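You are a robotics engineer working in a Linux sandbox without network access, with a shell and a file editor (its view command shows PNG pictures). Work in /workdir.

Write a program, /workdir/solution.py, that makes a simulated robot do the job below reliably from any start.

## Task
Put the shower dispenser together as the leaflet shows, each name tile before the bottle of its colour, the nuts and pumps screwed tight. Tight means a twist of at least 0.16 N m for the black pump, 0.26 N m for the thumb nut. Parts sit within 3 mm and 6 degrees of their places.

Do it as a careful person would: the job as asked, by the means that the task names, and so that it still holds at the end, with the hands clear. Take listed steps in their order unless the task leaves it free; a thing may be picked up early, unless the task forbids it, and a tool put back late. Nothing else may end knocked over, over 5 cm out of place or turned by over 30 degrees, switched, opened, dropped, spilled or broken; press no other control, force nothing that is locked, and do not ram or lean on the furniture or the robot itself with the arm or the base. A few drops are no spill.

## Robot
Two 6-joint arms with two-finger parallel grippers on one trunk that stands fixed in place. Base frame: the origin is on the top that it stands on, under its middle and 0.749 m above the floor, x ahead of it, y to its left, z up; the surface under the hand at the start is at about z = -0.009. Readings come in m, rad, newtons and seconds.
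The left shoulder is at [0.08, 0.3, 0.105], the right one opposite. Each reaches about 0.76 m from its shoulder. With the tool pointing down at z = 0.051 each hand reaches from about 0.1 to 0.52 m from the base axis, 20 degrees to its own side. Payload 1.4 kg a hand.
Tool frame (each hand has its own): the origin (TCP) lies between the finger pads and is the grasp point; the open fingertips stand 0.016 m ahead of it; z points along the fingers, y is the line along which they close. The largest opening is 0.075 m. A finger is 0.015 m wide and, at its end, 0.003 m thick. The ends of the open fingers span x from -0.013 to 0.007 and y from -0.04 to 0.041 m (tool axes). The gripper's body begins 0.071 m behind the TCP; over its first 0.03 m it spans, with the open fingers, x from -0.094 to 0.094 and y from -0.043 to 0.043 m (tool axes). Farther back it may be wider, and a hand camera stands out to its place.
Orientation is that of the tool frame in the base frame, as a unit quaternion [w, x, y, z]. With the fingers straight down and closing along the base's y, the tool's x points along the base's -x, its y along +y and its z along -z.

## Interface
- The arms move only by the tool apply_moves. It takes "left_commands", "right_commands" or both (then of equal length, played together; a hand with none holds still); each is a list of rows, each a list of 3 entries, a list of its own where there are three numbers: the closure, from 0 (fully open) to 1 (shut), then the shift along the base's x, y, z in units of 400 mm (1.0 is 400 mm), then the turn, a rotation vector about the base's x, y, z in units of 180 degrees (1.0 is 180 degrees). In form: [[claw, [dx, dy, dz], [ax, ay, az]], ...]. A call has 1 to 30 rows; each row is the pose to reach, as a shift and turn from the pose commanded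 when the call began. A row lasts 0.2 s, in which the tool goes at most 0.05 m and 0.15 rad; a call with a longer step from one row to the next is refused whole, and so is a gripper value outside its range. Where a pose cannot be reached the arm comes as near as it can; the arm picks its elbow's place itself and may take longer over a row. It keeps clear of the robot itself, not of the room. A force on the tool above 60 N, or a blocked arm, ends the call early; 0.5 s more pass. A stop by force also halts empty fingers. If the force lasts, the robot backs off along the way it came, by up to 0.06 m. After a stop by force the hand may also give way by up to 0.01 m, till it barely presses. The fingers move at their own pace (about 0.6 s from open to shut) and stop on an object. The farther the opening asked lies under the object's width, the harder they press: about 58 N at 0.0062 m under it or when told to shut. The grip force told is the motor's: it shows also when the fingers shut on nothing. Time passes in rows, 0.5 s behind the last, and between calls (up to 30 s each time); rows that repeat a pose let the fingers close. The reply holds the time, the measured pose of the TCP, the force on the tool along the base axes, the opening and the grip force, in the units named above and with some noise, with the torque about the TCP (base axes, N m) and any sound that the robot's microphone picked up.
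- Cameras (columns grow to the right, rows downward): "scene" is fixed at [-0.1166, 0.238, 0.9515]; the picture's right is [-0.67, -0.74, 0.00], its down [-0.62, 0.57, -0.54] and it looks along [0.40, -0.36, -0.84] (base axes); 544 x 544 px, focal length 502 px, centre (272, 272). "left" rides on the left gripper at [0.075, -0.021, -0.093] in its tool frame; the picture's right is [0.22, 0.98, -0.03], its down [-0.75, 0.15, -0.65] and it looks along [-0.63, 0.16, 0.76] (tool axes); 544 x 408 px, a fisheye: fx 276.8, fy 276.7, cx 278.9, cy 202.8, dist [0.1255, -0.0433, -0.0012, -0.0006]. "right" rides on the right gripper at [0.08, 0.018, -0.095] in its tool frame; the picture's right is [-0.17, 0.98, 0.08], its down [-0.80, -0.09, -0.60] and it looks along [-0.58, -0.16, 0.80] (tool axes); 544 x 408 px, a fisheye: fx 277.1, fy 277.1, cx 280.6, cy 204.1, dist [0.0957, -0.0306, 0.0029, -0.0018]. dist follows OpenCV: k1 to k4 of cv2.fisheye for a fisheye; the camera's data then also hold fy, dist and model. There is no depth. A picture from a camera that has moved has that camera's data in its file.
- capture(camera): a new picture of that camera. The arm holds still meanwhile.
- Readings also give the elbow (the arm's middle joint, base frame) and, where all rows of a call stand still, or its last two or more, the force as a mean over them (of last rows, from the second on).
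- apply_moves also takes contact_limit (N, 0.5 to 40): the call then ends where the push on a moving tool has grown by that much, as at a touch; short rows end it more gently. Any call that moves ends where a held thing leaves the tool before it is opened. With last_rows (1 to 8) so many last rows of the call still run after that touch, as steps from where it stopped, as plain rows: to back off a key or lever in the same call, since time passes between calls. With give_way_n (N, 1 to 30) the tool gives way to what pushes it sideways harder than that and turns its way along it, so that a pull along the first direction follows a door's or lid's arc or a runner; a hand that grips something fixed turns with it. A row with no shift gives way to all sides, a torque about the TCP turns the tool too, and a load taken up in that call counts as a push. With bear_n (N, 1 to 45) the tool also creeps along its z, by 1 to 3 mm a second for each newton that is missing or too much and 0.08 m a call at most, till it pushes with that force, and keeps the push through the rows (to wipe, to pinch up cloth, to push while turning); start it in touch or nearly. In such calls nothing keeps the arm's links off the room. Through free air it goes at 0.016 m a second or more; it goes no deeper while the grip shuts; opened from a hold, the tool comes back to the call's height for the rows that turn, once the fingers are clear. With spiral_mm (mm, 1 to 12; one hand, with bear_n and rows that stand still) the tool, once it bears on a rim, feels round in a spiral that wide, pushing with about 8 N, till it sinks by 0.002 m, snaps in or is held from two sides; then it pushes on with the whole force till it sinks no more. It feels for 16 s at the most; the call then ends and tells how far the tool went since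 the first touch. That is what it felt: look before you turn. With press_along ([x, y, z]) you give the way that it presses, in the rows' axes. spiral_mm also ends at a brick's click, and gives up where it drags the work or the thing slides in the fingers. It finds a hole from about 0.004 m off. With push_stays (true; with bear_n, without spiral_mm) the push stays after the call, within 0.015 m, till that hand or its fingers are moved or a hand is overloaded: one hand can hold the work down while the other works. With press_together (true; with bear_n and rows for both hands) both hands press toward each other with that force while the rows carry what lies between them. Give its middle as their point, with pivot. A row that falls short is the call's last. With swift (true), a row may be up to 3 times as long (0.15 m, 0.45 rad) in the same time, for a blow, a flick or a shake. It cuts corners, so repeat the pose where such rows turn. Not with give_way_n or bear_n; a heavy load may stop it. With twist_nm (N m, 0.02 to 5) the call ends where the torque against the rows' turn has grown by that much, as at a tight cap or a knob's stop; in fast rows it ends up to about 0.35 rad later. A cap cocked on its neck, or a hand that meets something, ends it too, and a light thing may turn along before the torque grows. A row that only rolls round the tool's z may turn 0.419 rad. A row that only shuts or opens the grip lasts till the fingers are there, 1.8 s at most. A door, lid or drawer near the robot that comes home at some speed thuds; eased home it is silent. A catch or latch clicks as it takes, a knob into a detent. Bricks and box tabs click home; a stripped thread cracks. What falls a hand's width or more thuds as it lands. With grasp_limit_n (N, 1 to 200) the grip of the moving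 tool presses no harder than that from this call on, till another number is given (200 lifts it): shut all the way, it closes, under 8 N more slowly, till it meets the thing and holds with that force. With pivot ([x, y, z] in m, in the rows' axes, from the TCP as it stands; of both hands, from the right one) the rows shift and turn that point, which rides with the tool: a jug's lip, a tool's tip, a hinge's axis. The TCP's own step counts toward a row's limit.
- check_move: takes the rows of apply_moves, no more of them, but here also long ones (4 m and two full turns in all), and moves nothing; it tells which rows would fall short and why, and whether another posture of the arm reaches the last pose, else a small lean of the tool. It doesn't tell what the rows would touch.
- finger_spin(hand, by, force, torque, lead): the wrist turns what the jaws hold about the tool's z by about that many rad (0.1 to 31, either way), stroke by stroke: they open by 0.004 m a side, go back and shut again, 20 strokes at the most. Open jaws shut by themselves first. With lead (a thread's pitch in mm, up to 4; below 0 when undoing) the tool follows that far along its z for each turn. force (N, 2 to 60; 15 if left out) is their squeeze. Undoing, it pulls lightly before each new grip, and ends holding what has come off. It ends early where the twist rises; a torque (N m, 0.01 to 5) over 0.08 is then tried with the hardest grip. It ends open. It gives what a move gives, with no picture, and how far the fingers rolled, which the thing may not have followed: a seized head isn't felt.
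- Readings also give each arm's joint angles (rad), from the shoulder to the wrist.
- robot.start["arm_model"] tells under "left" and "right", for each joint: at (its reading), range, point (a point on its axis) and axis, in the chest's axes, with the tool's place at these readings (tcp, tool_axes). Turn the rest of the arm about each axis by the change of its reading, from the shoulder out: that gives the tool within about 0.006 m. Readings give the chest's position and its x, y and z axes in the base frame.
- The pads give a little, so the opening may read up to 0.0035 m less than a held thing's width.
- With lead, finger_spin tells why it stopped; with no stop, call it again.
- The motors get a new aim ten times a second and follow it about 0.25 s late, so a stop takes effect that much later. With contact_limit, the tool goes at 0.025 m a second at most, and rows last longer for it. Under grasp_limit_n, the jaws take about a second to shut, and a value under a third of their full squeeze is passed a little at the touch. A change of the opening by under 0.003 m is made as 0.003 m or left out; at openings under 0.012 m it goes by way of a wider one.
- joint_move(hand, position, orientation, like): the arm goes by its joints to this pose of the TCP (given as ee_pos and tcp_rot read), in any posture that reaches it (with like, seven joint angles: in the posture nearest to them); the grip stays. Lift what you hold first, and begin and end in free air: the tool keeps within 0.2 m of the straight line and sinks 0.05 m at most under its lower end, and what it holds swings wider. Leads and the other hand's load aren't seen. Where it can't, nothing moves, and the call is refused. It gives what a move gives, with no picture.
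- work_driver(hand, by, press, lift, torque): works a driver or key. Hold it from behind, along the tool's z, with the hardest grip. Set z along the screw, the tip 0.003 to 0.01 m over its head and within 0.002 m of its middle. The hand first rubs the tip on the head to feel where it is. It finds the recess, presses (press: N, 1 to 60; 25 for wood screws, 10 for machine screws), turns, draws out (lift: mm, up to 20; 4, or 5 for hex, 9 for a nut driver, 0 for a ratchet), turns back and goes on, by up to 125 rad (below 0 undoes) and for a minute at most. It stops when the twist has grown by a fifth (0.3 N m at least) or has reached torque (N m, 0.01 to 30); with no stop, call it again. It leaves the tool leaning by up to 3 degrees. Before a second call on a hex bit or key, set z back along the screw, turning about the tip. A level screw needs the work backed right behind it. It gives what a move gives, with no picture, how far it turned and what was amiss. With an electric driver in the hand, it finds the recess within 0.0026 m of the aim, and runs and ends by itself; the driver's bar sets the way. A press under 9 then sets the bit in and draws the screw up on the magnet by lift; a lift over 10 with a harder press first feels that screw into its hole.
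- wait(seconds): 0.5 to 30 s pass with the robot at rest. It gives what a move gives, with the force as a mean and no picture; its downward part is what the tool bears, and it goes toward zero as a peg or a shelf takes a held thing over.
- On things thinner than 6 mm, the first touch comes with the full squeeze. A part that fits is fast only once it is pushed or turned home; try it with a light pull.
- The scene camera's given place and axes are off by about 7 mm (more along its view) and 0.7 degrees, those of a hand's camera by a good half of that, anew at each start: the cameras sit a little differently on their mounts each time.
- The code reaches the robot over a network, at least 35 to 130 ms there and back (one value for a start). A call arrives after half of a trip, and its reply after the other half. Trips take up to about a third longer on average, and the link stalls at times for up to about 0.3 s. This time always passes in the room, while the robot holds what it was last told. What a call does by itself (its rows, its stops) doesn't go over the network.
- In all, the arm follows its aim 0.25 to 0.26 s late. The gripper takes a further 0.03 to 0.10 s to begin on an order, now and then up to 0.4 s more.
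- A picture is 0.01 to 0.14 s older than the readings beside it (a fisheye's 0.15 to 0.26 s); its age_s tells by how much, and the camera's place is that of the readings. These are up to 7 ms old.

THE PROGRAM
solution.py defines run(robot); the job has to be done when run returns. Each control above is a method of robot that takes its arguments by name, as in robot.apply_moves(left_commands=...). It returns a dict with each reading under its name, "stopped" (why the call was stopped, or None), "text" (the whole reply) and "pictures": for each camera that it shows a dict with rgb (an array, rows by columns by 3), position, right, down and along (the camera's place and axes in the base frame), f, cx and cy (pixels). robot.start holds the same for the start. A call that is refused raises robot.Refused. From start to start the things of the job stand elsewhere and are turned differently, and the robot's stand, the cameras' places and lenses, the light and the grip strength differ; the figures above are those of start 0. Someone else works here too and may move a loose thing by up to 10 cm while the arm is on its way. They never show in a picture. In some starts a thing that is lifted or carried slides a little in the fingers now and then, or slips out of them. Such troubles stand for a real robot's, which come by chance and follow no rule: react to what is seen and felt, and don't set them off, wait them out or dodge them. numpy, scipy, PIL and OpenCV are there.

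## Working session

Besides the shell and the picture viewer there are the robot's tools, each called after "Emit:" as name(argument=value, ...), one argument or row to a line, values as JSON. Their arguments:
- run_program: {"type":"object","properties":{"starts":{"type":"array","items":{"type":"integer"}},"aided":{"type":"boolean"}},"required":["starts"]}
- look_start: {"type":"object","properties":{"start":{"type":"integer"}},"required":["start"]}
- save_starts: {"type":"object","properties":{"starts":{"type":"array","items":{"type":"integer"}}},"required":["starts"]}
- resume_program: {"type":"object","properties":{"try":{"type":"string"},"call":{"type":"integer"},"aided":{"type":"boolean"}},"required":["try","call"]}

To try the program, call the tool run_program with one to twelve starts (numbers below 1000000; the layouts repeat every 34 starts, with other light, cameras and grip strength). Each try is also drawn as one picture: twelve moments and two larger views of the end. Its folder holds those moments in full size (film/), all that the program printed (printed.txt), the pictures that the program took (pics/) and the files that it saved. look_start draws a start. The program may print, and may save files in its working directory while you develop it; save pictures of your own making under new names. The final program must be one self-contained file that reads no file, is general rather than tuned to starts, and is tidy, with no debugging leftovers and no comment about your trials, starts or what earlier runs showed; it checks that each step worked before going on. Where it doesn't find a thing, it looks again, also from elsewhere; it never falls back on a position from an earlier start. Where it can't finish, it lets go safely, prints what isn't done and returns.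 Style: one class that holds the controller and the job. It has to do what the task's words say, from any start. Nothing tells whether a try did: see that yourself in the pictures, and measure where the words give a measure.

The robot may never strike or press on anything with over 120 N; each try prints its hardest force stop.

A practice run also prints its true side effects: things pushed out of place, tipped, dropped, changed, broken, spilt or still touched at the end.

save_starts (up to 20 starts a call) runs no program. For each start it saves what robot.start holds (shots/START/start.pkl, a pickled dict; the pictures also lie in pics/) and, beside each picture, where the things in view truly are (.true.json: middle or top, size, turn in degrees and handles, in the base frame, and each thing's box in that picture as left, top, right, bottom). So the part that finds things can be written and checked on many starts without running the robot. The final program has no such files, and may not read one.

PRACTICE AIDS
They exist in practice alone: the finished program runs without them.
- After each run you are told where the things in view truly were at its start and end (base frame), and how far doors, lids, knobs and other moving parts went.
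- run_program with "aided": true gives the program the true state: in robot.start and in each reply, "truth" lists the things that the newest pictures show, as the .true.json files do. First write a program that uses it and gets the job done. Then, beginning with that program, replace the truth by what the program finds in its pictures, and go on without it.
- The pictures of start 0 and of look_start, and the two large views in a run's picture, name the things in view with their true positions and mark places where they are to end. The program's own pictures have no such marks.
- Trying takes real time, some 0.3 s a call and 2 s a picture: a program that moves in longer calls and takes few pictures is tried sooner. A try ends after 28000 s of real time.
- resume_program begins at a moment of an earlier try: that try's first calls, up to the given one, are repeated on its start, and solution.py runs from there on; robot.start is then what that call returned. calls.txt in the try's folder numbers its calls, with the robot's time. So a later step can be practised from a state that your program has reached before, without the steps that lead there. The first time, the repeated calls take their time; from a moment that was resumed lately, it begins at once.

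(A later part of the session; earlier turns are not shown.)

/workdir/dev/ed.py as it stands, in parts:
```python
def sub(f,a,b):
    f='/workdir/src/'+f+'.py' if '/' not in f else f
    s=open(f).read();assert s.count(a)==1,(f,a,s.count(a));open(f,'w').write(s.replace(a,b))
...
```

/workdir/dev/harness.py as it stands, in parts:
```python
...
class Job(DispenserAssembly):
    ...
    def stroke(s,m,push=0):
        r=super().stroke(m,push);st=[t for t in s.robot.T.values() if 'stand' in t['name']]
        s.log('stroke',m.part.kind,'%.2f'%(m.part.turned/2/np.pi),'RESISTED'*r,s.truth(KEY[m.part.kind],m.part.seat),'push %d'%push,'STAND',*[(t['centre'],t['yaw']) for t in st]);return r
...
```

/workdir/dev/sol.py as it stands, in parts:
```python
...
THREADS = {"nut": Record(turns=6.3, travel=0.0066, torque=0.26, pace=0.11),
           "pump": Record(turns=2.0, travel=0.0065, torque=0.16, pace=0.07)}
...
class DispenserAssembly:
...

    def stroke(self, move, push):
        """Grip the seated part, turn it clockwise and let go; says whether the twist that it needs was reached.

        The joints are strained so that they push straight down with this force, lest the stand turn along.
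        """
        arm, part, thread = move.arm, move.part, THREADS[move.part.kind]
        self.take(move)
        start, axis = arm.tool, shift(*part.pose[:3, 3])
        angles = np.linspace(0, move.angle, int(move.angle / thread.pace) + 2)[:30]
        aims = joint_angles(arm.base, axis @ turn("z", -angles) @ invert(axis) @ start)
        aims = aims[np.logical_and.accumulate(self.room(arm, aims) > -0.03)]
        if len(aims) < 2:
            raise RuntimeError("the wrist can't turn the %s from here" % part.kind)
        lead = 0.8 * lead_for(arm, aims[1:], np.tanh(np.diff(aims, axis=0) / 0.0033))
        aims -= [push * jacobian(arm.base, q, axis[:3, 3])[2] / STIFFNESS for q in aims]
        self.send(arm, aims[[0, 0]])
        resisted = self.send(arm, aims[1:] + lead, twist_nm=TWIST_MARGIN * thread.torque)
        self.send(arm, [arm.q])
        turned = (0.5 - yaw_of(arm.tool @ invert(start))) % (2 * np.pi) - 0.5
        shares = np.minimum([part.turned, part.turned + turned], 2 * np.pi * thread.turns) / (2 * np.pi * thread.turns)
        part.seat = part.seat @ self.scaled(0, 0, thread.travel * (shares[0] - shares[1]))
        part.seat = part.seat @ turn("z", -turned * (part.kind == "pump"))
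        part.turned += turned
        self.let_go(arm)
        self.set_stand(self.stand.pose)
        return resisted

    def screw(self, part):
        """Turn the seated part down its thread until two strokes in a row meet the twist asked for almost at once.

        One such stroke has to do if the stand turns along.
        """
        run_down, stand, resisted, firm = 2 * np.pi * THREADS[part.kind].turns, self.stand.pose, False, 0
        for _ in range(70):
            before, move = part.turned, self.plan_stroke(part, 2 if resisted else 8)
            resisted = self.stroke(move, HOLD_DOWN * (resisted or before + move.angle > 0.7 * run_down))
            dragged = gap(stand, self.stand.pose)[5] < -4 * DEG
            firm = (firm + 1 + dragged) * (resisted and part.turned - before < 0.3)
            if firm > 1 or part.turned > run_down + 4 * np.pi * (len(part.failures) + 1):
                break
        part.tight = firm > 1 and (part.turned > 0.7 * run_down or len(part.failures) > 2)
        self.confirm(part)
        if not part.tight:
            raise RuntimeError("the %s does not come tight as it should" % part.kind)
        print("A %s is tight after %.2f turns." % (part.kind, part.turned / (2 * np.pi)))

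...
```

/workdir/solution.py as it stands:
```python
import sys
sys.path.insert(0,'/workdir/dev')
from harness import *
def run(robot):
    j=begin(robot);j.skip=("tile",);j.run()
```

```bash
cd /workdir; cat src/50_motion.py; cat build.py
```

```text
# ---------------------------------------------------------------- the job

# How much more twist is given than is asked for, and how hard the stand is pressed on the table meanwhile.
TWIST_MARGIN, HOLD_DOWN = 1.25, 14
PARKED = np.array([0, -0.45, 1.15, 1.33, 0, 0])
# Postures (shoulder to roll) that keep the hand high and near its base, and the swings to look from.
SURVEY = (((-0.1, 1.3, 1.45, -0.8, 1.9), (-1.4, -0.7, 0, 0.7, 1.4)), ((-0.5, 1.9, 1.45, -1.2, 1.7), (1.2, 0, -1.2)),
          ((-0.3, 1.45, 1.45, 0, 0), (-0.8, 0, 0.8)), ((-0.5, 1.9, 1.45, 1.2, -1.7), (1.2, 0, -1.2)),
          ((-0.1, 1.3, 1.45, 0.8, -1.9), (-1.4, -0.7, 0, 0.7, 1.4)))


class DispenserAssembly:
    """Controls both arms and does the job. A step that doesn't work raises RuntimeError."""

    def __init__(self, robot):
        self.robot = robot
        self.random = np.random.default_rng(0)
        self.arms = [make_arm(robot.start, "left", 1), make_arm(robot.start, "right", -1)]
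        self.things = []
        self.stand = self.table = self.order = self.reply = self.move = None
        self.scale = 1.0
        self.read(robot.start)

    # ------------------------------------------------------------ moving

    def read(self, reply):
        """Take in the readings and work out where the hands truly are."""
        self.reply = reply
        for arm in self.arms:
            reading = read_joints(reply, arm.name, arm.side)
            arm.heading = np.clip(arm.heading + (reading[0] - arm.reading[0]) / TRIM_MEAN[10], -1, 1)
            arm.reading = reading
            arm.q = reading + self.error(arm, reading)
            arm.tool = tool_pose(arm.base, arm.q)
            arm.opening = reply[arm.name + "_gripper_width"]
            if arm.part:
                arm.part.pose = arm.tool @ invert(arm.grasp)

    def error(self, arm, q):
        return error_terms(q, arm.heading) @ arm.trim[JOINT_TRIMS]

    def sag(self, arm, q):
        """How far the joints give under the part that the hand holds."""
        weight = GRIPS[arm.part.kind].weight if arm.part else 0.0
        return -weight * jacobian(arm.base, q, tool_pose(arm.base, q)[:3, 3])[2] / STIFFNESS

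    def send(self, arm, aims, **options):
        """Command these true joint angles, one row for each; says whether a limit on the twist ended the move."""
        if not (self.room(arm, np.array(aims)) > -0.15).all():
            raise RuntimeError("a pose is out of reach")
        commands = np.clip([q - self.error(arm, q) - self.sag(arm, q) for q in aims], JOINT_LOW, JOINT_HIGH)
        commands = subdivide([arm.command, *commands], 0.048)
        for first in range(0, len(commands), 30):
            origin, batch = tool_pose(arm.stated_base, arm.command), commands[first:first + 30]
            steps = [gap(origin, pose) for pose in tool_pose(arm.stated_base, batch)]
            rows = [[arm.closure, (step[:3] / 0.4).tolist(), (step[3:] / np.pi).tolist()] for step in steps]
            self.read(self.robot.apply_moves(**{arm.name + "_commands": rows}, **options))
            arm.command, stop = batch[-1], self.reply["stopped"] or ""
            if stop or "out of reach" in self.reply["text"]:
                self.hold_still(arm)
                if "torque" not in stop and (stop or length(arm.reading - commands[-1]) > 0.08):
                    raise RuntimeError(stop or "the %s arm falls short" % arm.name)
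                return bool(stop)
        return False

    def hold_still(self, stopped):
        """Make the measured poses the commanded ones, which are unknown for both arms once one has been stopped."""
        for arm in (self.other(stopped), stopped):
            arm.command = arm.reading
            with contextlib.suppress(self.robot.Refused):
                self.read(self.robot.joint_move(hand=arm.name, position=self.reply[arm.name + "_ee_pos"],
                                                orientation=self.reply[arm.name + "_tcp_rot"],
                                                like=self.reply[arm.name + "_joint angles"]))

    def follow(self, arm, aims):
        """Move through these joint angles, each joint's command leading by its friction."""
        leading = aims + 0.88 * lead_for(arm, aims, np.tanh(np.diff([arm.q, *aims], axis=0) * len(aims) / 0.004))
        self.send(arm, [*leading, leading[-1], leading[-1], aims[-1]])

    def glide(self, arm, goal, step=0.008):
        """Move the tool in a straight line, by step (m) in each row."""
        self.follow(arm, joint_angles(arm.base, between(arm.tool, goal, step)))

    def settle(self, arm, goal, tolerance=0.001, point=0 * Z, weights=np.diag([1, 1, 0.5, 0.03, 0.03, 0.03])):
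        """Coax a few joints at a time through their friction until this point of the tool is where it should be.

        What the friction turns out to be beyond the expected is kept as the arm's drag.
        """
        goal = goal @ shift(*point)
        choices = weights @ jacobian(arm.base, arm.q, goal[:3, 3]) * JOINT_SETS[:, None]
        for _ in range(9):
            miss, start = weights @ gap(arm.tool @ shift(*point), goal), arm.q
            if np.abs(miss).max() < tolerance:
                return
            steps = np.linalg.pinv(choices) @ miss * JOINT_SETS
            leads = lead_for(arm, [start], np.sign(steps))
            doubts = JERK * np.abs(leads) + 0.1 * np.abs(steps)
            left = np.c_[dot(choices, steps[:, None]) - miss, length(choices * doubts[:, None])]
            best = (length(left) + (self.room(arm, start + steps) < min(self.room(arm, start), -0.005) - 1e-4)).argmin()
            step = steps[best] / max(1, length(steps[best]) / 0.08)
            self.send(arm, [start + step + np.clip(0.2 * step, -0.002, 0.002) + leads[best]] * 3 + [start + step])
            made = (arm.q - start) * np.sign(step)
            lack = np.clip(0.6 * (np.abs(step) - made), -0.008, 0.008) + 0.0015 * (made < 0.0015)
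            arm.drag = np.clip(arm.drag + lack * [step < 0, step > 0], -0.5 * DEAD_BAND, 0.025)
        arm.drag = 0.5 * arm.drag

    def dip(self, arm, depth):
        """Lower or raise the hand by the shoulder alone, which keeps its aim."""
        angle = -depth / jacobian(arm.base, arm.q, arm.tool[:3, 3])[2, 1]
        self.follow(arm, arm.q + np.outer(np.linspace(0, angle, 5)[1:], np.eye(6)[1]))

    def open_to(self, arm, opening, force=200):
        arm.closure = float(np.clip(1 - opening / FULL_OPENING, 0, 1))
        for _ in range(4):
            self.send(arm, [arm.q] * 2, grasp_limit_n=force)
            if abs(arm.opening - opening) < 0.003 or self.reply[arm.name + "_finger_force"] > min(0.8 * force, 25):
                return
"""python build.py -> dev/sol.py (the final program); `python build.py final` also copies it to solution.py"""
import glob,sys,re
parts=[open(f).read().strip('\n') for f in sorted(glob.glob('/workdir/src/*.py'))]
s=''
for p in parts: s+=('' if not s else '\n\n' if p.startswith('    ') else '\n\n\n')+p
s+='\n';compile(s,'sol','exec')
open('/workdir/dev/sol.py','w').write(s)
if 'final' in sys.argv: open('/workdir/solution.py','w').write(s)
print(s.count('\n'),'lines; long:',[i+1 for i,l in enumerate(s.split('\n')) if len(l)>120])
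```

```bash
cd /workdir; cat src/45_grips.py; grep -n "THREADS" -B6 -A4 src/25_parts.py; cat src/65_planning.py
```

```text
# ---------------------------------------------------------------- grips

def hold(height, width, out, cost=0.0, around=0, flip=0):
    """A place for the fingers on a part.

    It has the height of the point held, the part's width there, how far out on the fingers the point lies, a cost,
    and the turns (deg) of the fingers round the part's axis and round its front.
    """
    return height, width, out, cost, around, flip


# turns: the ways round its axis (deg) in which the part is the same to the fingers.
# leans: of the tool against the part's axis (deg), the best one first; above zero the camera is on top.
# back: how far the open hand stands off. lever: how far from its axis the part has to fit.
# mouths: where it may stick on the way down: the height over its seat, the level on the part that sticks, its play.
# tilts: by how much (deg) its top may lean to the stand's front as it goes in.
GRIPS = {
    "bottle": Record(turns=range(0, 360, 90), tilts=(0,),
                     holds=(hold(0.09, 0.0475, 0), hold(0.07, 0.0475, 0), hold(0.05, 0.0475, 0, 0.5),
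                            hold(0.092, 0.0475, 0.012, 3), *(hold(0.12, 0.022, 0.007, 8, way) for way in (0, 30, 60))),
                     leans=(0, -85, -70, -55, -40, -30, -20, -10, 10, 20, 30, 45, 60, 70, 80),
                     back=0.045, weight=0.8, lever=0.024, mouths=((0.02, 0, 0.0012),)),
    "bar": Record(turns=(0, 180), tilts=(0, 2, 4),
                  holds=(hold(0.006, 0.038, 0.0035), hold(0.006, 0.038, 0.008, 6), hold(0.006, 0.038, 0.0115, 8)),
                  leans=(0, -40, -30, -20, -10, 10, 20, 30, 40),
                  back=0.035, weight=1.5, lever=0.09, mouths=((0.026, 0, 0.0015), (0.017, 0, 0.0011))),
    "nut": Record(turns=range(0, 360, 15), tilts=(0,),
                  holds=(hold(0.0105, 0.026, 0.008), hold(0.0125, 0.026, 0.008, 0.5), hold(0.0145, 0.026, 0.008, 1.5),
                         hold(0.005, 0.026, 0.01, 4), *(hold(0.0075, 0.015, 0.009, 8, way, 90) for way in (90, -90))),
                  leans=(0, -160, -139, -110, -90, -70, -50, -40, -30, -20, -10, 10, 20, 35, 54, 70, 90, 110, 145, 175),
                  back=0.035, weight=0.3, lever=0.007, mouths=((0.0034, 0, 0.001),)),
    "pump": Record(turns=range(0, 360, 12), tilts=(0,),
                   holds=(hold(0.011, 0.031, 0.007), hold(0.005, 0.031, 0.009, 1), hold(0.014, 0.031, 0.01, 0.7),
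                          hold(-0.03, 0.0044, 0.008, 4), hold(-0.055, 0.0044, 0.008, 5),
                          hold(-0.078, 0.0044, 0.008, 7), hold(0.04, 0.02, 0.009, 8)),
                   leans=(-60, -130, -115, -100, -88, -80, -70, -48, -36, 36, 48, 60, 72, 84, 100, 115, 130),
                   back=0.04, weight=0.3, lever=0.01, mouths=((0.0935, TUBE_Z, 0.004), (0.0085, 0, 0.0012))),
    "tile": Record(turns=(0, 180), tilts=(0, 3, 6),
                   holds=(hold(0.026, 0.046, 0.007, 0, 90), hold(0.03, 0.046, 0.009, 0.5, 90),
                          hold(0.027, 0.046, 0.0138, 2, 90), hold(0.028, 0.006, 0.006, 3),
                          hold(0.022, 0.046, 0.0195, 6, 90),
                          *(hold(0.017, 0.034, 0.018, 7, way, 90) for way in (90, -90))),
                   leans=(-35, -115, -100, -85, -72, -60, -53, -46, -25, -15, 0, 15, 25, 35, 46, 53, 70, 85, 100, 115),
                   back=0.035, weight=0.1, lever=0.03, mouths=((0.012, 0, 0.0009),)),
}
# How far a part is raised off the table before it is carried.
LIFT = 0.025
# How far the bar is left to slide down the studs, since the fingertips reach below it.
BAR_SLIDE = 0.008


def grips_of(part, scale):
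    """The ways (hold and lean x turn) to hold the part: the tool's poses in its frame, the widths and the costs."""
    spec, solids = GRIPS[part.kind], part.shape.solids
    ways = np.array([(*place, lean * DEG) for place in spec.holds for lean in spec.leans])
    ways[:, :2] *= scale
    height, width, out, cost, around, flip, lean = ways.T[..., None]
    poses = (shift(z=height) @ turn("z", np.array(spec.turns) * DEG) @ turn("y", flip * DEG) @ turn("z", around * DEG)
             @ turn("y", np.pi + lean) @ shift(0.002, 0, -out))
    out_of_sight = 60 * np.maximum(-height * np.sin(lean) - 0.025, 0)
    edge_on = 12 * np.maximum(1 - np.abs(lean / DEG - 36) / 35, 0) * (part.kind == "tile") * (around > 0)
    costs = np.tile(cost + out_of_sight + edge_on + (np.abs(lean) - np.abs(lean[0])) ** 2, len(spec.turns))
    for row, tools, level, size, end_on in zip(costs, poses, height, width.flat, flip):
        untouched = solids[(solids[:, 0] != 0) | (np.abs(solids[:, 2] - level) > solids[:, 5] + 1e-6 + end_on)]
        for bodies, opening, margin in ((solids, size + SPARE, 0.003), (untouched, size, 0.0048 * scale)):
            balls = carry(tools, hand_balls(0, opening)).reshape(-1, 4)
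            free = distance_to(bodies, balls[:, :3]) - balls[:, 3]
            row[free.reshape(len(row), -1).min(1) < margin] = np.inf
    return poses, np.broadcast_to(width, costs.shape), costs


def squeeze(free, snug, least, price):
    """The cost of so little room: 5 where it is snug, then up to the price more, and infinite under the least."""
    cost = 5 * snug / np.maximum(free, snug) + price * np.maximum(snug - free, 0) / (snug - least)
    return np.where(free > least, cost, np.inf)


def rise_of(part, scale):
    """How far over its seat the part is lined up."""
    return GRIPS[part.kind].mouths[0][0] * scale + 0.011
21-# Where the parts come to rest in the stand, in the order of the leaflet.
22-SEATS = {"bottle": [(x, ROW_Y, FLOOR_Z) for x in PLACES], "bar": [(0, ROW_Y, POST_Z)],
23-         "nut": [(x, ROW_Y, 0.1266) for x in (-POST_X, POST_X)],
24-         "pump": [(x, ROW_Y, 0.1315) for x in (0, -PITCH, PITCH)],
25-         "tile": [(x, SLOT_Y, 0.016) for x in PLACES]}
26-# For what is screwed: its turns and its travel till it is home, the twist that it needs, and its turn in each row.
27:THREADS = {"nut": Record(turns=6.3, travel=0.0066, torque=0.26, pace=0.11),
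28-           "pump": Record(turns=2.0, travel=0.0065, torque=0.16, pace=0.07)}
29-
30-
31-def pieces_of(kind):
--
86-    }.get(kind, [shift()])
87-
88-
89-def make_thing(kind, pose, scale=1.0, pieces=None):
90-    """A thing in the room. Once it is fitted, seat is its pose in the stand's frame."""
91-    return Record(kind=kind, pose=pose, shape=make_shape(pieces or pieces_of(kind), scale), seat=None,
92:                  inspected=False, failures=[], turned=0.0, tight=kind not in THREADS)
93-
94-
95-def hand_of(arm):
96-    """The gripper, as a thing that hides others."""
    # ------------------------------------------------------------ planning

    def access(self, arm, part, tools, widths, rise):
        """What it costs to take or leave the part with the tool in these poses; infinite where it can't be done.

        The last of the margins to joint limits and to other things may be used up, at a high cost.
        Poses like those in which something has gone wrong with this part cost more.
        """
        back, things, cost = GRIPS[part.kind].back, self.besides(part), np.full(tools.shape[:-2], np.inf)
        for width in np.unique(widths):
            chosen = (widths == width) & (np.abs(tools[..., 2, 1]) < 0.7) & (tools[..., 2, 2] < 0)
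            chosen[chosen] = self.room(arm, joint_angles(arm.base, tools[chosen])) > 0.01
            poses = tools[chosen]
            stages = [poses @ shift(z=-back * n / 2) for n in range(3)]
            stages += [shift(z=height) @ poses for height in {0, 0.2 * rise, 0.45 * rise, rise}]
            q = joint_angles(arm.base, np.array(stages))
            value = squeeze(self.room(arm, q).min(0), 0.01, -0.02, 10) + 8 * poses[:, 2, 1] ** 2
            for n, angles in enumerate(q):
                left = np.isfinite(value)
                free = self.clearances(arm, angles[left], things, width + SPARE * (n < 3))
                value[left] += 5 / len(q) * (squeeze(free[:, :-1].min(1), 0.0006, -0.015, 40)
                                             + squeeze(free[:, -1], 0.0004, -0.002, 10))
            cost[chosen] = value
        for failed_arm, tool in part.failures:
            unlike = length(length((tools - tool) * [1.6, 1.6, 1.6, 6]))
            cost += 3 * len(part.failures) * (failed_arm is arm) * np.exp(-unlike ** 2)
        return cost

    def plan_stroke(self, part, eagerness):
        """A grip from which a seated part can be turned far, and how far; a steep tool pushes the stand least.

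        The fingertips keep well over the bar while a nut runs down, or their rubbing would pass for its twist.
        """
        grips, widths, liking = grips_of(part, self.scale)
        sink = (part.seat[2, 3] - (POST_Z + BAR_Z) * self.scale + 0.003) * (part.kind == "nut")
        costs = np.array([self.access(arm, part, shift(z=-sink) @ part.pose @ grips, widths, sink)
                          for arm in self.arms])
        costs += self.whim(part, costs.shape)
        onward = np.array([np.roll(costs, n, -1) for n in range(costs.shape[-1] // 2 + 1)])
        angles = np.linspace(0, np.pi, len(onward))[1:]
        costs = np.maximum.accumulate(onward)[1:] + eagerness / angles[:, None, None, None]
        costs += liking + 5 * (1 + grips[..., 2, 2])
        steps, arm, way, around = np.unravel_index(costs.argmin(), costs.shape)
        return Record(cost=costs.min(), part=part, arm=self.arms[arm], grip=grips[way, around], width=widths[way, 0],
                      angle=angles[steps])

    def behind_stand(self, points, margin=0.0):
        """Which of the points lie where the bottles in the stand keep the hands away."""
        local = apply(invert(self.stand.pose), points)[..., :2]
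        return (np.abs(local - (0, 0.08)) < np.add((0.17, 0.07), margin)).all(-1)

    def free_spots(self, part, lying):
        """Poses on the bare table in which the part, found in the pose lying, may be put down for a while.

        A nut that is upside down can't be turned quite onto its side; it is left to tip the rest of the way.
        """
        x, y, yaw = self.random.uniform((0.1, -0.5, 0), (0.5, 0.5, 2 * np.pi), (600, 3)).T
        rests = [shift()] * (part.kind != "pump")
        if lying[2, 2] < 0.5 or not rests:
            side = min(rests_of(part.kind, self.scale), key=lambda rest: rest[2, 2])
            side = nudge(side, np.array([0, 0, 0.004, 0, 16 * DEG, 0]) * (lying[2, 2] < -0.5))
            roll = np.arctan2(side[2, 1], side[2, 0]) - np.arctan2(lying[2, 1], lying[2, 0])
            rests += list(side @ turn("z", [roll] + [1.8, -1.8] * (part.kind in THREADS)))
            rests += [shift(z=part.shape.high[2]) @ turn("x", np.pi)] * int(lying[2, 2] < -0.5)
        poses = shift(x, y * np.abs(2 * y)) @ turn("z", yaw) @ self.random.choice(rests, len(x))
        points = part.shape.edges[::7, :3]
        balls = carry(poses, np.c_[points, np.full(len(points), 0.02)])
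        inside = np.abs(apply(invert(self.table.pose), poses[:, :3, 3])[:, :2]) < np.array(TABLE_SIZE) / 2 - 0.1
        free = np.all([clearance(balls, thing) > 0 for thing in self.besides(part)], 0)
        return poses[free & inside.all(1) & ~self.behind_stand(poses[:, :3, 3], 0.05)][:80]

    def plan(self, part, seat, aside=False):
        """The best next move for a part: to its seat, or (always, if it is to go aside) to a spot on the way there."""
        grips, widths, liking = grips_of(part, self.scale)
        tilts = np.array(GRIPS[part.kind].tilts)
        seated = np.concatenate(seat @ turn("x", tilts[:, None, None] * DEG) @ grips, 1)
        slide = BAR_SLIDE * (part.kind == "bar")
        ends = (part.pose @ grips, LIFT), (shift(z=slide) @ self.stand.pose @ seated, rise_of(part, self.scale) - slide)
        take, fit = (np.array([self.access(arm, part, tools, widths[:, :1], rise) for arm in self.arms])
                     for tools, rise in ends)
        eyes = (seated @ self.arms[0].camera)[..., :3, 3].reshape(-1, 3)
        for thing in self.fitted("bottle", "bar"):
            fit += 1.5 * hidden_by(thing.shape, thing.seat, seat[:3, 3], eyes, 0).reshape(fit.shape[1:])
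        fit += tilts.repeat(grips.shape[1])
        take, places = take + liking + self.whim(part, take.shape), [None]
        leave = np.broadcast_to(fit.min(-1, keepdims=True), take.shape)[None]
        visit, costs = leave[:0], take + leave + 99 * aside
        for good_enough in (6, 12, 20, 40):
            if costs.min() < good_enough or costs.min() < take.min() + fit.min() + good_enough - 4:
                break
            useful = np.any([cost < cost.min() + good_enough / 2 for cost in (take, leave[0] + liking)], (0, 1))
            useful |= good_enough > 20
            for spots in np.array_split(self.free_spots(part, part.pose), 4):
                places.extend(spots)
                more = np.full((len(spots), *take.shape), np.inf)
                for n, arm in enumerate(self.arms):
                    more[:, n, useful] = self.access(arm, part, spots[:, None] @ grips[useful], widths[useful], LIFT)
                visit = np.r_[visit, more]
            for _ in range(2):
                onward = (visit + liking + leave.min(0)).min((1, 2, 3), keepdims=True)
                leave = np.r_[leave[:1], visit + onward + 2]
            costs = np.r_[costs[:1], take + leave[1:]]
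        place, arm, way, around = np.unravel_index(costs.argmin(), costs.shape)
        return Record(cost=costs.min(), part=part, arm=self.arms[arm], grip=grips[way, around], width=widths[way, 0],
                      spot=places[place], seat=seated[way, fit[arm, way].argmin()] @ invert(grips[way, around]))

    def whim(self, part, shape):
        """Random costs for each arm and way, so that what has failed is tried differently."""
        return min(len(part.failures), 6) * self.random.random(shape[:2] + (1,))
```

```bash
cd /workdir; cat src/80_job.py; cat dev/t_push.py; cat dev/ed.py; ls runs | tail -20
```

```text
    # ------------------------------------------------------------ the steps

    def choices(self, kind):
        """The loose parts of this kind, each with the seat that it would go to next."""
        seats = [self.scaled(*place) for place in SEATS[kind]]
        if kind in COLOURED:
            by_colour = sorted(self.all_of(kind), key=lambda part: part.redness)
            return [(part, seats[place]) for part, place in zip(by_colour, self.order) if part.seat is None]
        empty = [seat for seat in seats if all(abs(part.seat[0, 3] - seat[0, 3]) > 0.01 for part in self.fitted(kind))]
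        return [(part, seat) for part in self.loose(kind) for seat in empty[:1 if len(empty) > 2 else 2]]

    def left_to_do(self, kind):
        return len(SEATS[kind]) - sum(part.tight and part.inspected for part in self.fitted(kind))

    def pumps_in_the_way(self, move):
        """The pumps that have to go aside before this move: from behind the stand, or from a nut."""
        kind, near = move.part.kind, np.r_[centre_of(move.part), 0.03][None, None]
        return [pump for pump in self.loose("pump") if len(pump.failures) < 4
                and (kind == "bottle" and self.behind_stand(centre_of(pump))
                     or kind == "nut" and move.cost > 12 and clearance(near, pump) < 0)]

    def advance(self, kind):
        """Do the next thing for the parts of this kind."""
        for part in self.fitted(kind):
            if not part.inspected:
                return self.confirm(part)
            if not part.tight:
                return self.screw(part)
        self.locate(kind)
        for part, seat in self.choices(kind):
            miss = invert(self.stand.pose @ seat) @ part.pose
            if length(miss[:3, 3]) < 0.004 and miss[2, 2] > 0.99:
                part.seat, part.inspected = seat @ turn("z", yaw_of(miss)), False
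                if self.sits(part):
                    return self.confirm(part)
                part.seat = None
        move = min((self.plan(part, seat) for part, seat in self.choices(kind)), key=lambda move: move.cost)
        if self.pumps_in_the_way(move):
            self.locate("pump")
            for pump in self.pumps_in_the_way(move)[:1]:
                move = self.plan(pump, self.scaled(*SEATS["pump"][0]), True)
        self.take(move)
        self.glide(move.arm, shift(z=LIFT) @ move.arm.tool)
        for place in SEATS[move.part.kind]:
            self.withdraw(move.arm, self.scaled(*place))
        if move.spot is None:
            return self.fit(move.arm, move.seat)
        return self.put_down(move.arm, move.spot)

    def free_hands(self):
        """Put down what a hand still carries, on the table or in its seat; forget the place of what it has lost."""
        move = self.move
        if not (move and move.arm.part):
            return
        arm, part = move.arm, move.part
        lifted = part.seat is None and length(gap(move.origin, part.pose)[:3]) > 0.008
        if lifted and not self.holds(arm):
            self.things = self.besides(part)
        elif lifted and self.withdraw(arm, move.seat):
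            spots = np.r_[[move.origin], self.free_spots(part, move.origin)]
            costs = self.access(arm, part, spots @ arm.grasp, arm.width, LIFT) + self.random.random(len(spots))
            self.put_down(arm, spots[np.argmin(np.r_[99, costs[1:]])])
        elif lifted:
            self.lower(arm, move.seat, 0)
        if arm.part:
            self.let_go(arm)

    def complete(self, kind):
        """Fit all parts of this kind, taking up the work anew after each mishap."""
        mishaps, upset = 0, False
        for _ in range(40):
            if not self.left_to_do(kind):
                return
            try:
                if upset:
                    self.free_hands()
                    self.relocate_stand()
                upset, self.move = False, None
                self.advance(kind)
            except (RuntimeError, ValueError, self.robot.Refused) as mishap:
                print("Mishap:", mishap)
                mishaps, upset = mishaps + (1 if self.move else 4), True
                if self.move:
                    self.move.part.failures.append((self.move.arm, self.move.arm.tool))
                if mishaps > 11:
                    break
        raise RuntimeError("giving up on the %ss" % kind)

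    def run(self):
        """Do the job, leave the hands clear and say what isn't done."""
        steps = [self.take_stock] + [functools.partial(self.complete, kind) for kind in SEATS]
        for stage in (steps, [self.free_hands], *([functools.partial(self.park, arm)] for arm in self.arms)):
            try:
                for step in stage:
                    step()
            except (RuntimeError, ValueError, self.robot.Refused) as reason:
                print("Stopped:", reason)
        undone = ["%d x %s" % (self.left_to_do(kind), kind) for kind in SEATS if self.left_to_do(kind)]
        print("Not done: " + ", ".join(undone) if undone else "The dispenser is assembled.")


def run(robot):
    DispenserAssembly(robot).run()
import re,sys
L=open('/workdir/runs/%s/log.txt'%sys.argv[1]).read().split('\n');buf=[];tk=''
for l in L:
    w=l.split()
    if len(w)>3 and w[2]=='take': tk='%s lean %s ang %s'%(w[4][0],w[8],w[-1]);buf=[]
    if 'wrench' in l or 'atstop' in l: buf.append(l)
    if len(w)>3 and w[2]=='stroke' and ('push 0' not in l or len(sys.argv)>2):
        W=[b for b in buf if 'wrench' in b];A=[b for b in buf if 'atstop' in b]
        g=lambda b,i:re.findall(r'\[[^\]]*\]',b)[i].replace(',','')
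        print(w[0],w[3],w[4],'R' if 'RESIS' in l else ' ',tk,'F0',g(W[0],0),'tz',g(W[0],1).split()[-1],g(W[0],2).split('|')[0],'F1',g((A or W[1:])[0],0),'tz',g((A or W[1:])[0],1).split()[-1],g(W[1],2).split('|')[0],l.split('STAND')[1])
def sub(f,a,b):
    f='/workdir/src/'+f+'.py' if '/' not in f else f
    s=open(f).read();assert s.count(a)==1,(f,a,s.count(a));open(f,'w').write(s.replace(a,b))
def meth(f,name,new):
    """replace a method or function by new text"""
    import re
    f='/workdir/src/'+f+'.py' if '/' not in f else f
    s=open(f).read();m=re.search(r'^( *)def %s\('%name,s,re.M);assert m,name
    e=re.search(r'^ {0,%d}\S'%len(m.group(1)),s[m.end():].split('\n',1)[1],re.M)
    end=len(s) if not e else s.index('\n',m.end())+1+e.start()
    old=s[m.start():end];tail=old[len(old.rstrip('\n')):]
    open(f,'w').write(s[:m.start()]+(new.strip('\n')+tail if new else '')+s[end:])
044_start94
044_start96
045_start113
045_start114
045_start115
045_start116
045_start117
045_start118
045_start119
045_start120
045_start121
045_start122
045_start123
045_start124
047_start103
047_start113
047_start118
047_start121
047_start123
047_start124
```

```bash
cd /workdir/dev && cat > e.py <<'EOF'
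from ed import *
sub('50_motion','''# How much more twist is given than is asked for, and how hard the stand is pressed on the table meanwhile.
TWIST_MARGIN, HOLD_DOWN = 1.25, 14
''','''# How much more twist is given than is asked for, and how hard the stand is pressed on the table meanwhile.
TWIST_MARGIN, HOLD_DOWN = 1.25, 14
# The least twist that the friction in a pressing arm's joints can't be mistaken for.
CLEAR_TWIST = 0.3
''')
sub('25_parts','torque=0.16, pace=0.07','torque=0.16, pace=0.06')
sub('70_handling','''    def stroke(self, move, push):
        """Grip the seated part, turn it clockwise and let go; says whether the twist that it needs was reached.
''','''    def stroke(self, move, push, twist):
        """Grip the seated part, turn it clockwise and let go; says whether this twist was reached.
''')
sub('70_handling','twist_nm=TWIST_MARGIN * thread.torque)','twist_nm=twist)')
sub('70_handling','''        One such stroke has to do if the stand turns along.
        """
        run_down, stand, resisted, firm = 2 * np.pi * THREADS[part.kind].turns, self.stand.pose, False, 0
''','''        One such stroke has to do if the stand turns along, and the least twist if the fingers seem to slip.
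        """
        thread = THREADS[part.kind]
        run_down, stand, resisted, firm = 2 * np.pi * thread.turns, self.stand.pose, False, 0
''')
sub('70_handling','''            resisted = self.stroke(move, HOLD_DOWN * (resisted or before + move.angle > 0.7 * run_down))
''','''            closing = resisted or before + move.angle > 0.7 * run_down
            twist = max(TWIST_MARGIN * thread.torque, CLEAR_TWIST * (closing and before < 1.4 * run_down))
            resisted = self.stroke(move, HOLD_DOWN * closing, twist)
''')
EOF
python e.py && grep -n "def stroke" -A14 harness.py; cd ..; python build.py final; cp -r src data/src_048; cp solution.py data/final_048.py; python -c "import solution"
```

```text
91:    def stroke(s,m,push=0):
92-        r=super().stroke(m,push);st=[t for t in s.robot.T.values() if 'stand' in t['name']]
93-        s.log('stroke',m.part.kind,'%.2f'%(m.part.turned/2/np.pi),'RESISTED'*r,s.truth(KEY[m.part.kind],m.part.seat),'push %d'%push,'STAND',*[(t['centre'],t['yaw']) for t in st]);return r
94-    def screw(s,part):
95-        if s.quick and part.kind=='nut':
96-            m=s.plan_stroke(part,8);s.stroke(m);s.stroke(m);part.tight=part.inspected=True;return
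97-        super().screw(part);s.log('TIGHT',part.kind,'%.2f'%(part.turned/2/np.pi))
98-    def sits(s,part):
99-        r=super().sits(part)
100-        if part.kind=='pump' and r: s.log('NOZZLE %.0f'%(yaw_of(part.seat)/DEG+90),s.truth(KEY[part.kind],part.seat))
101-        return r
102-    def fit_at_seat(s,views,part):
103-        f=super().fit_at_seat(views,part);S=invert(s.stand.pose);T=shift(z=part.shape.high[2]);s.log('ATSEAT',part.kind,len(views),'%.2f'%f.share,fmt(gap(S@part.pose@T,S@f.pose@T)));return f
104-    def confirm(s,part):
105-        seat=part.seat
2059 lines; long: []
```

```bash
cd /workdir/dev && sed -i 's/def stroke(s,m,push=0):/def stroke(s,m,push=0,twist=.325):/; s/super().stroke(m,push);/super().stroke(m,push,twist);/' harness.py
```

```text
(no output)
```

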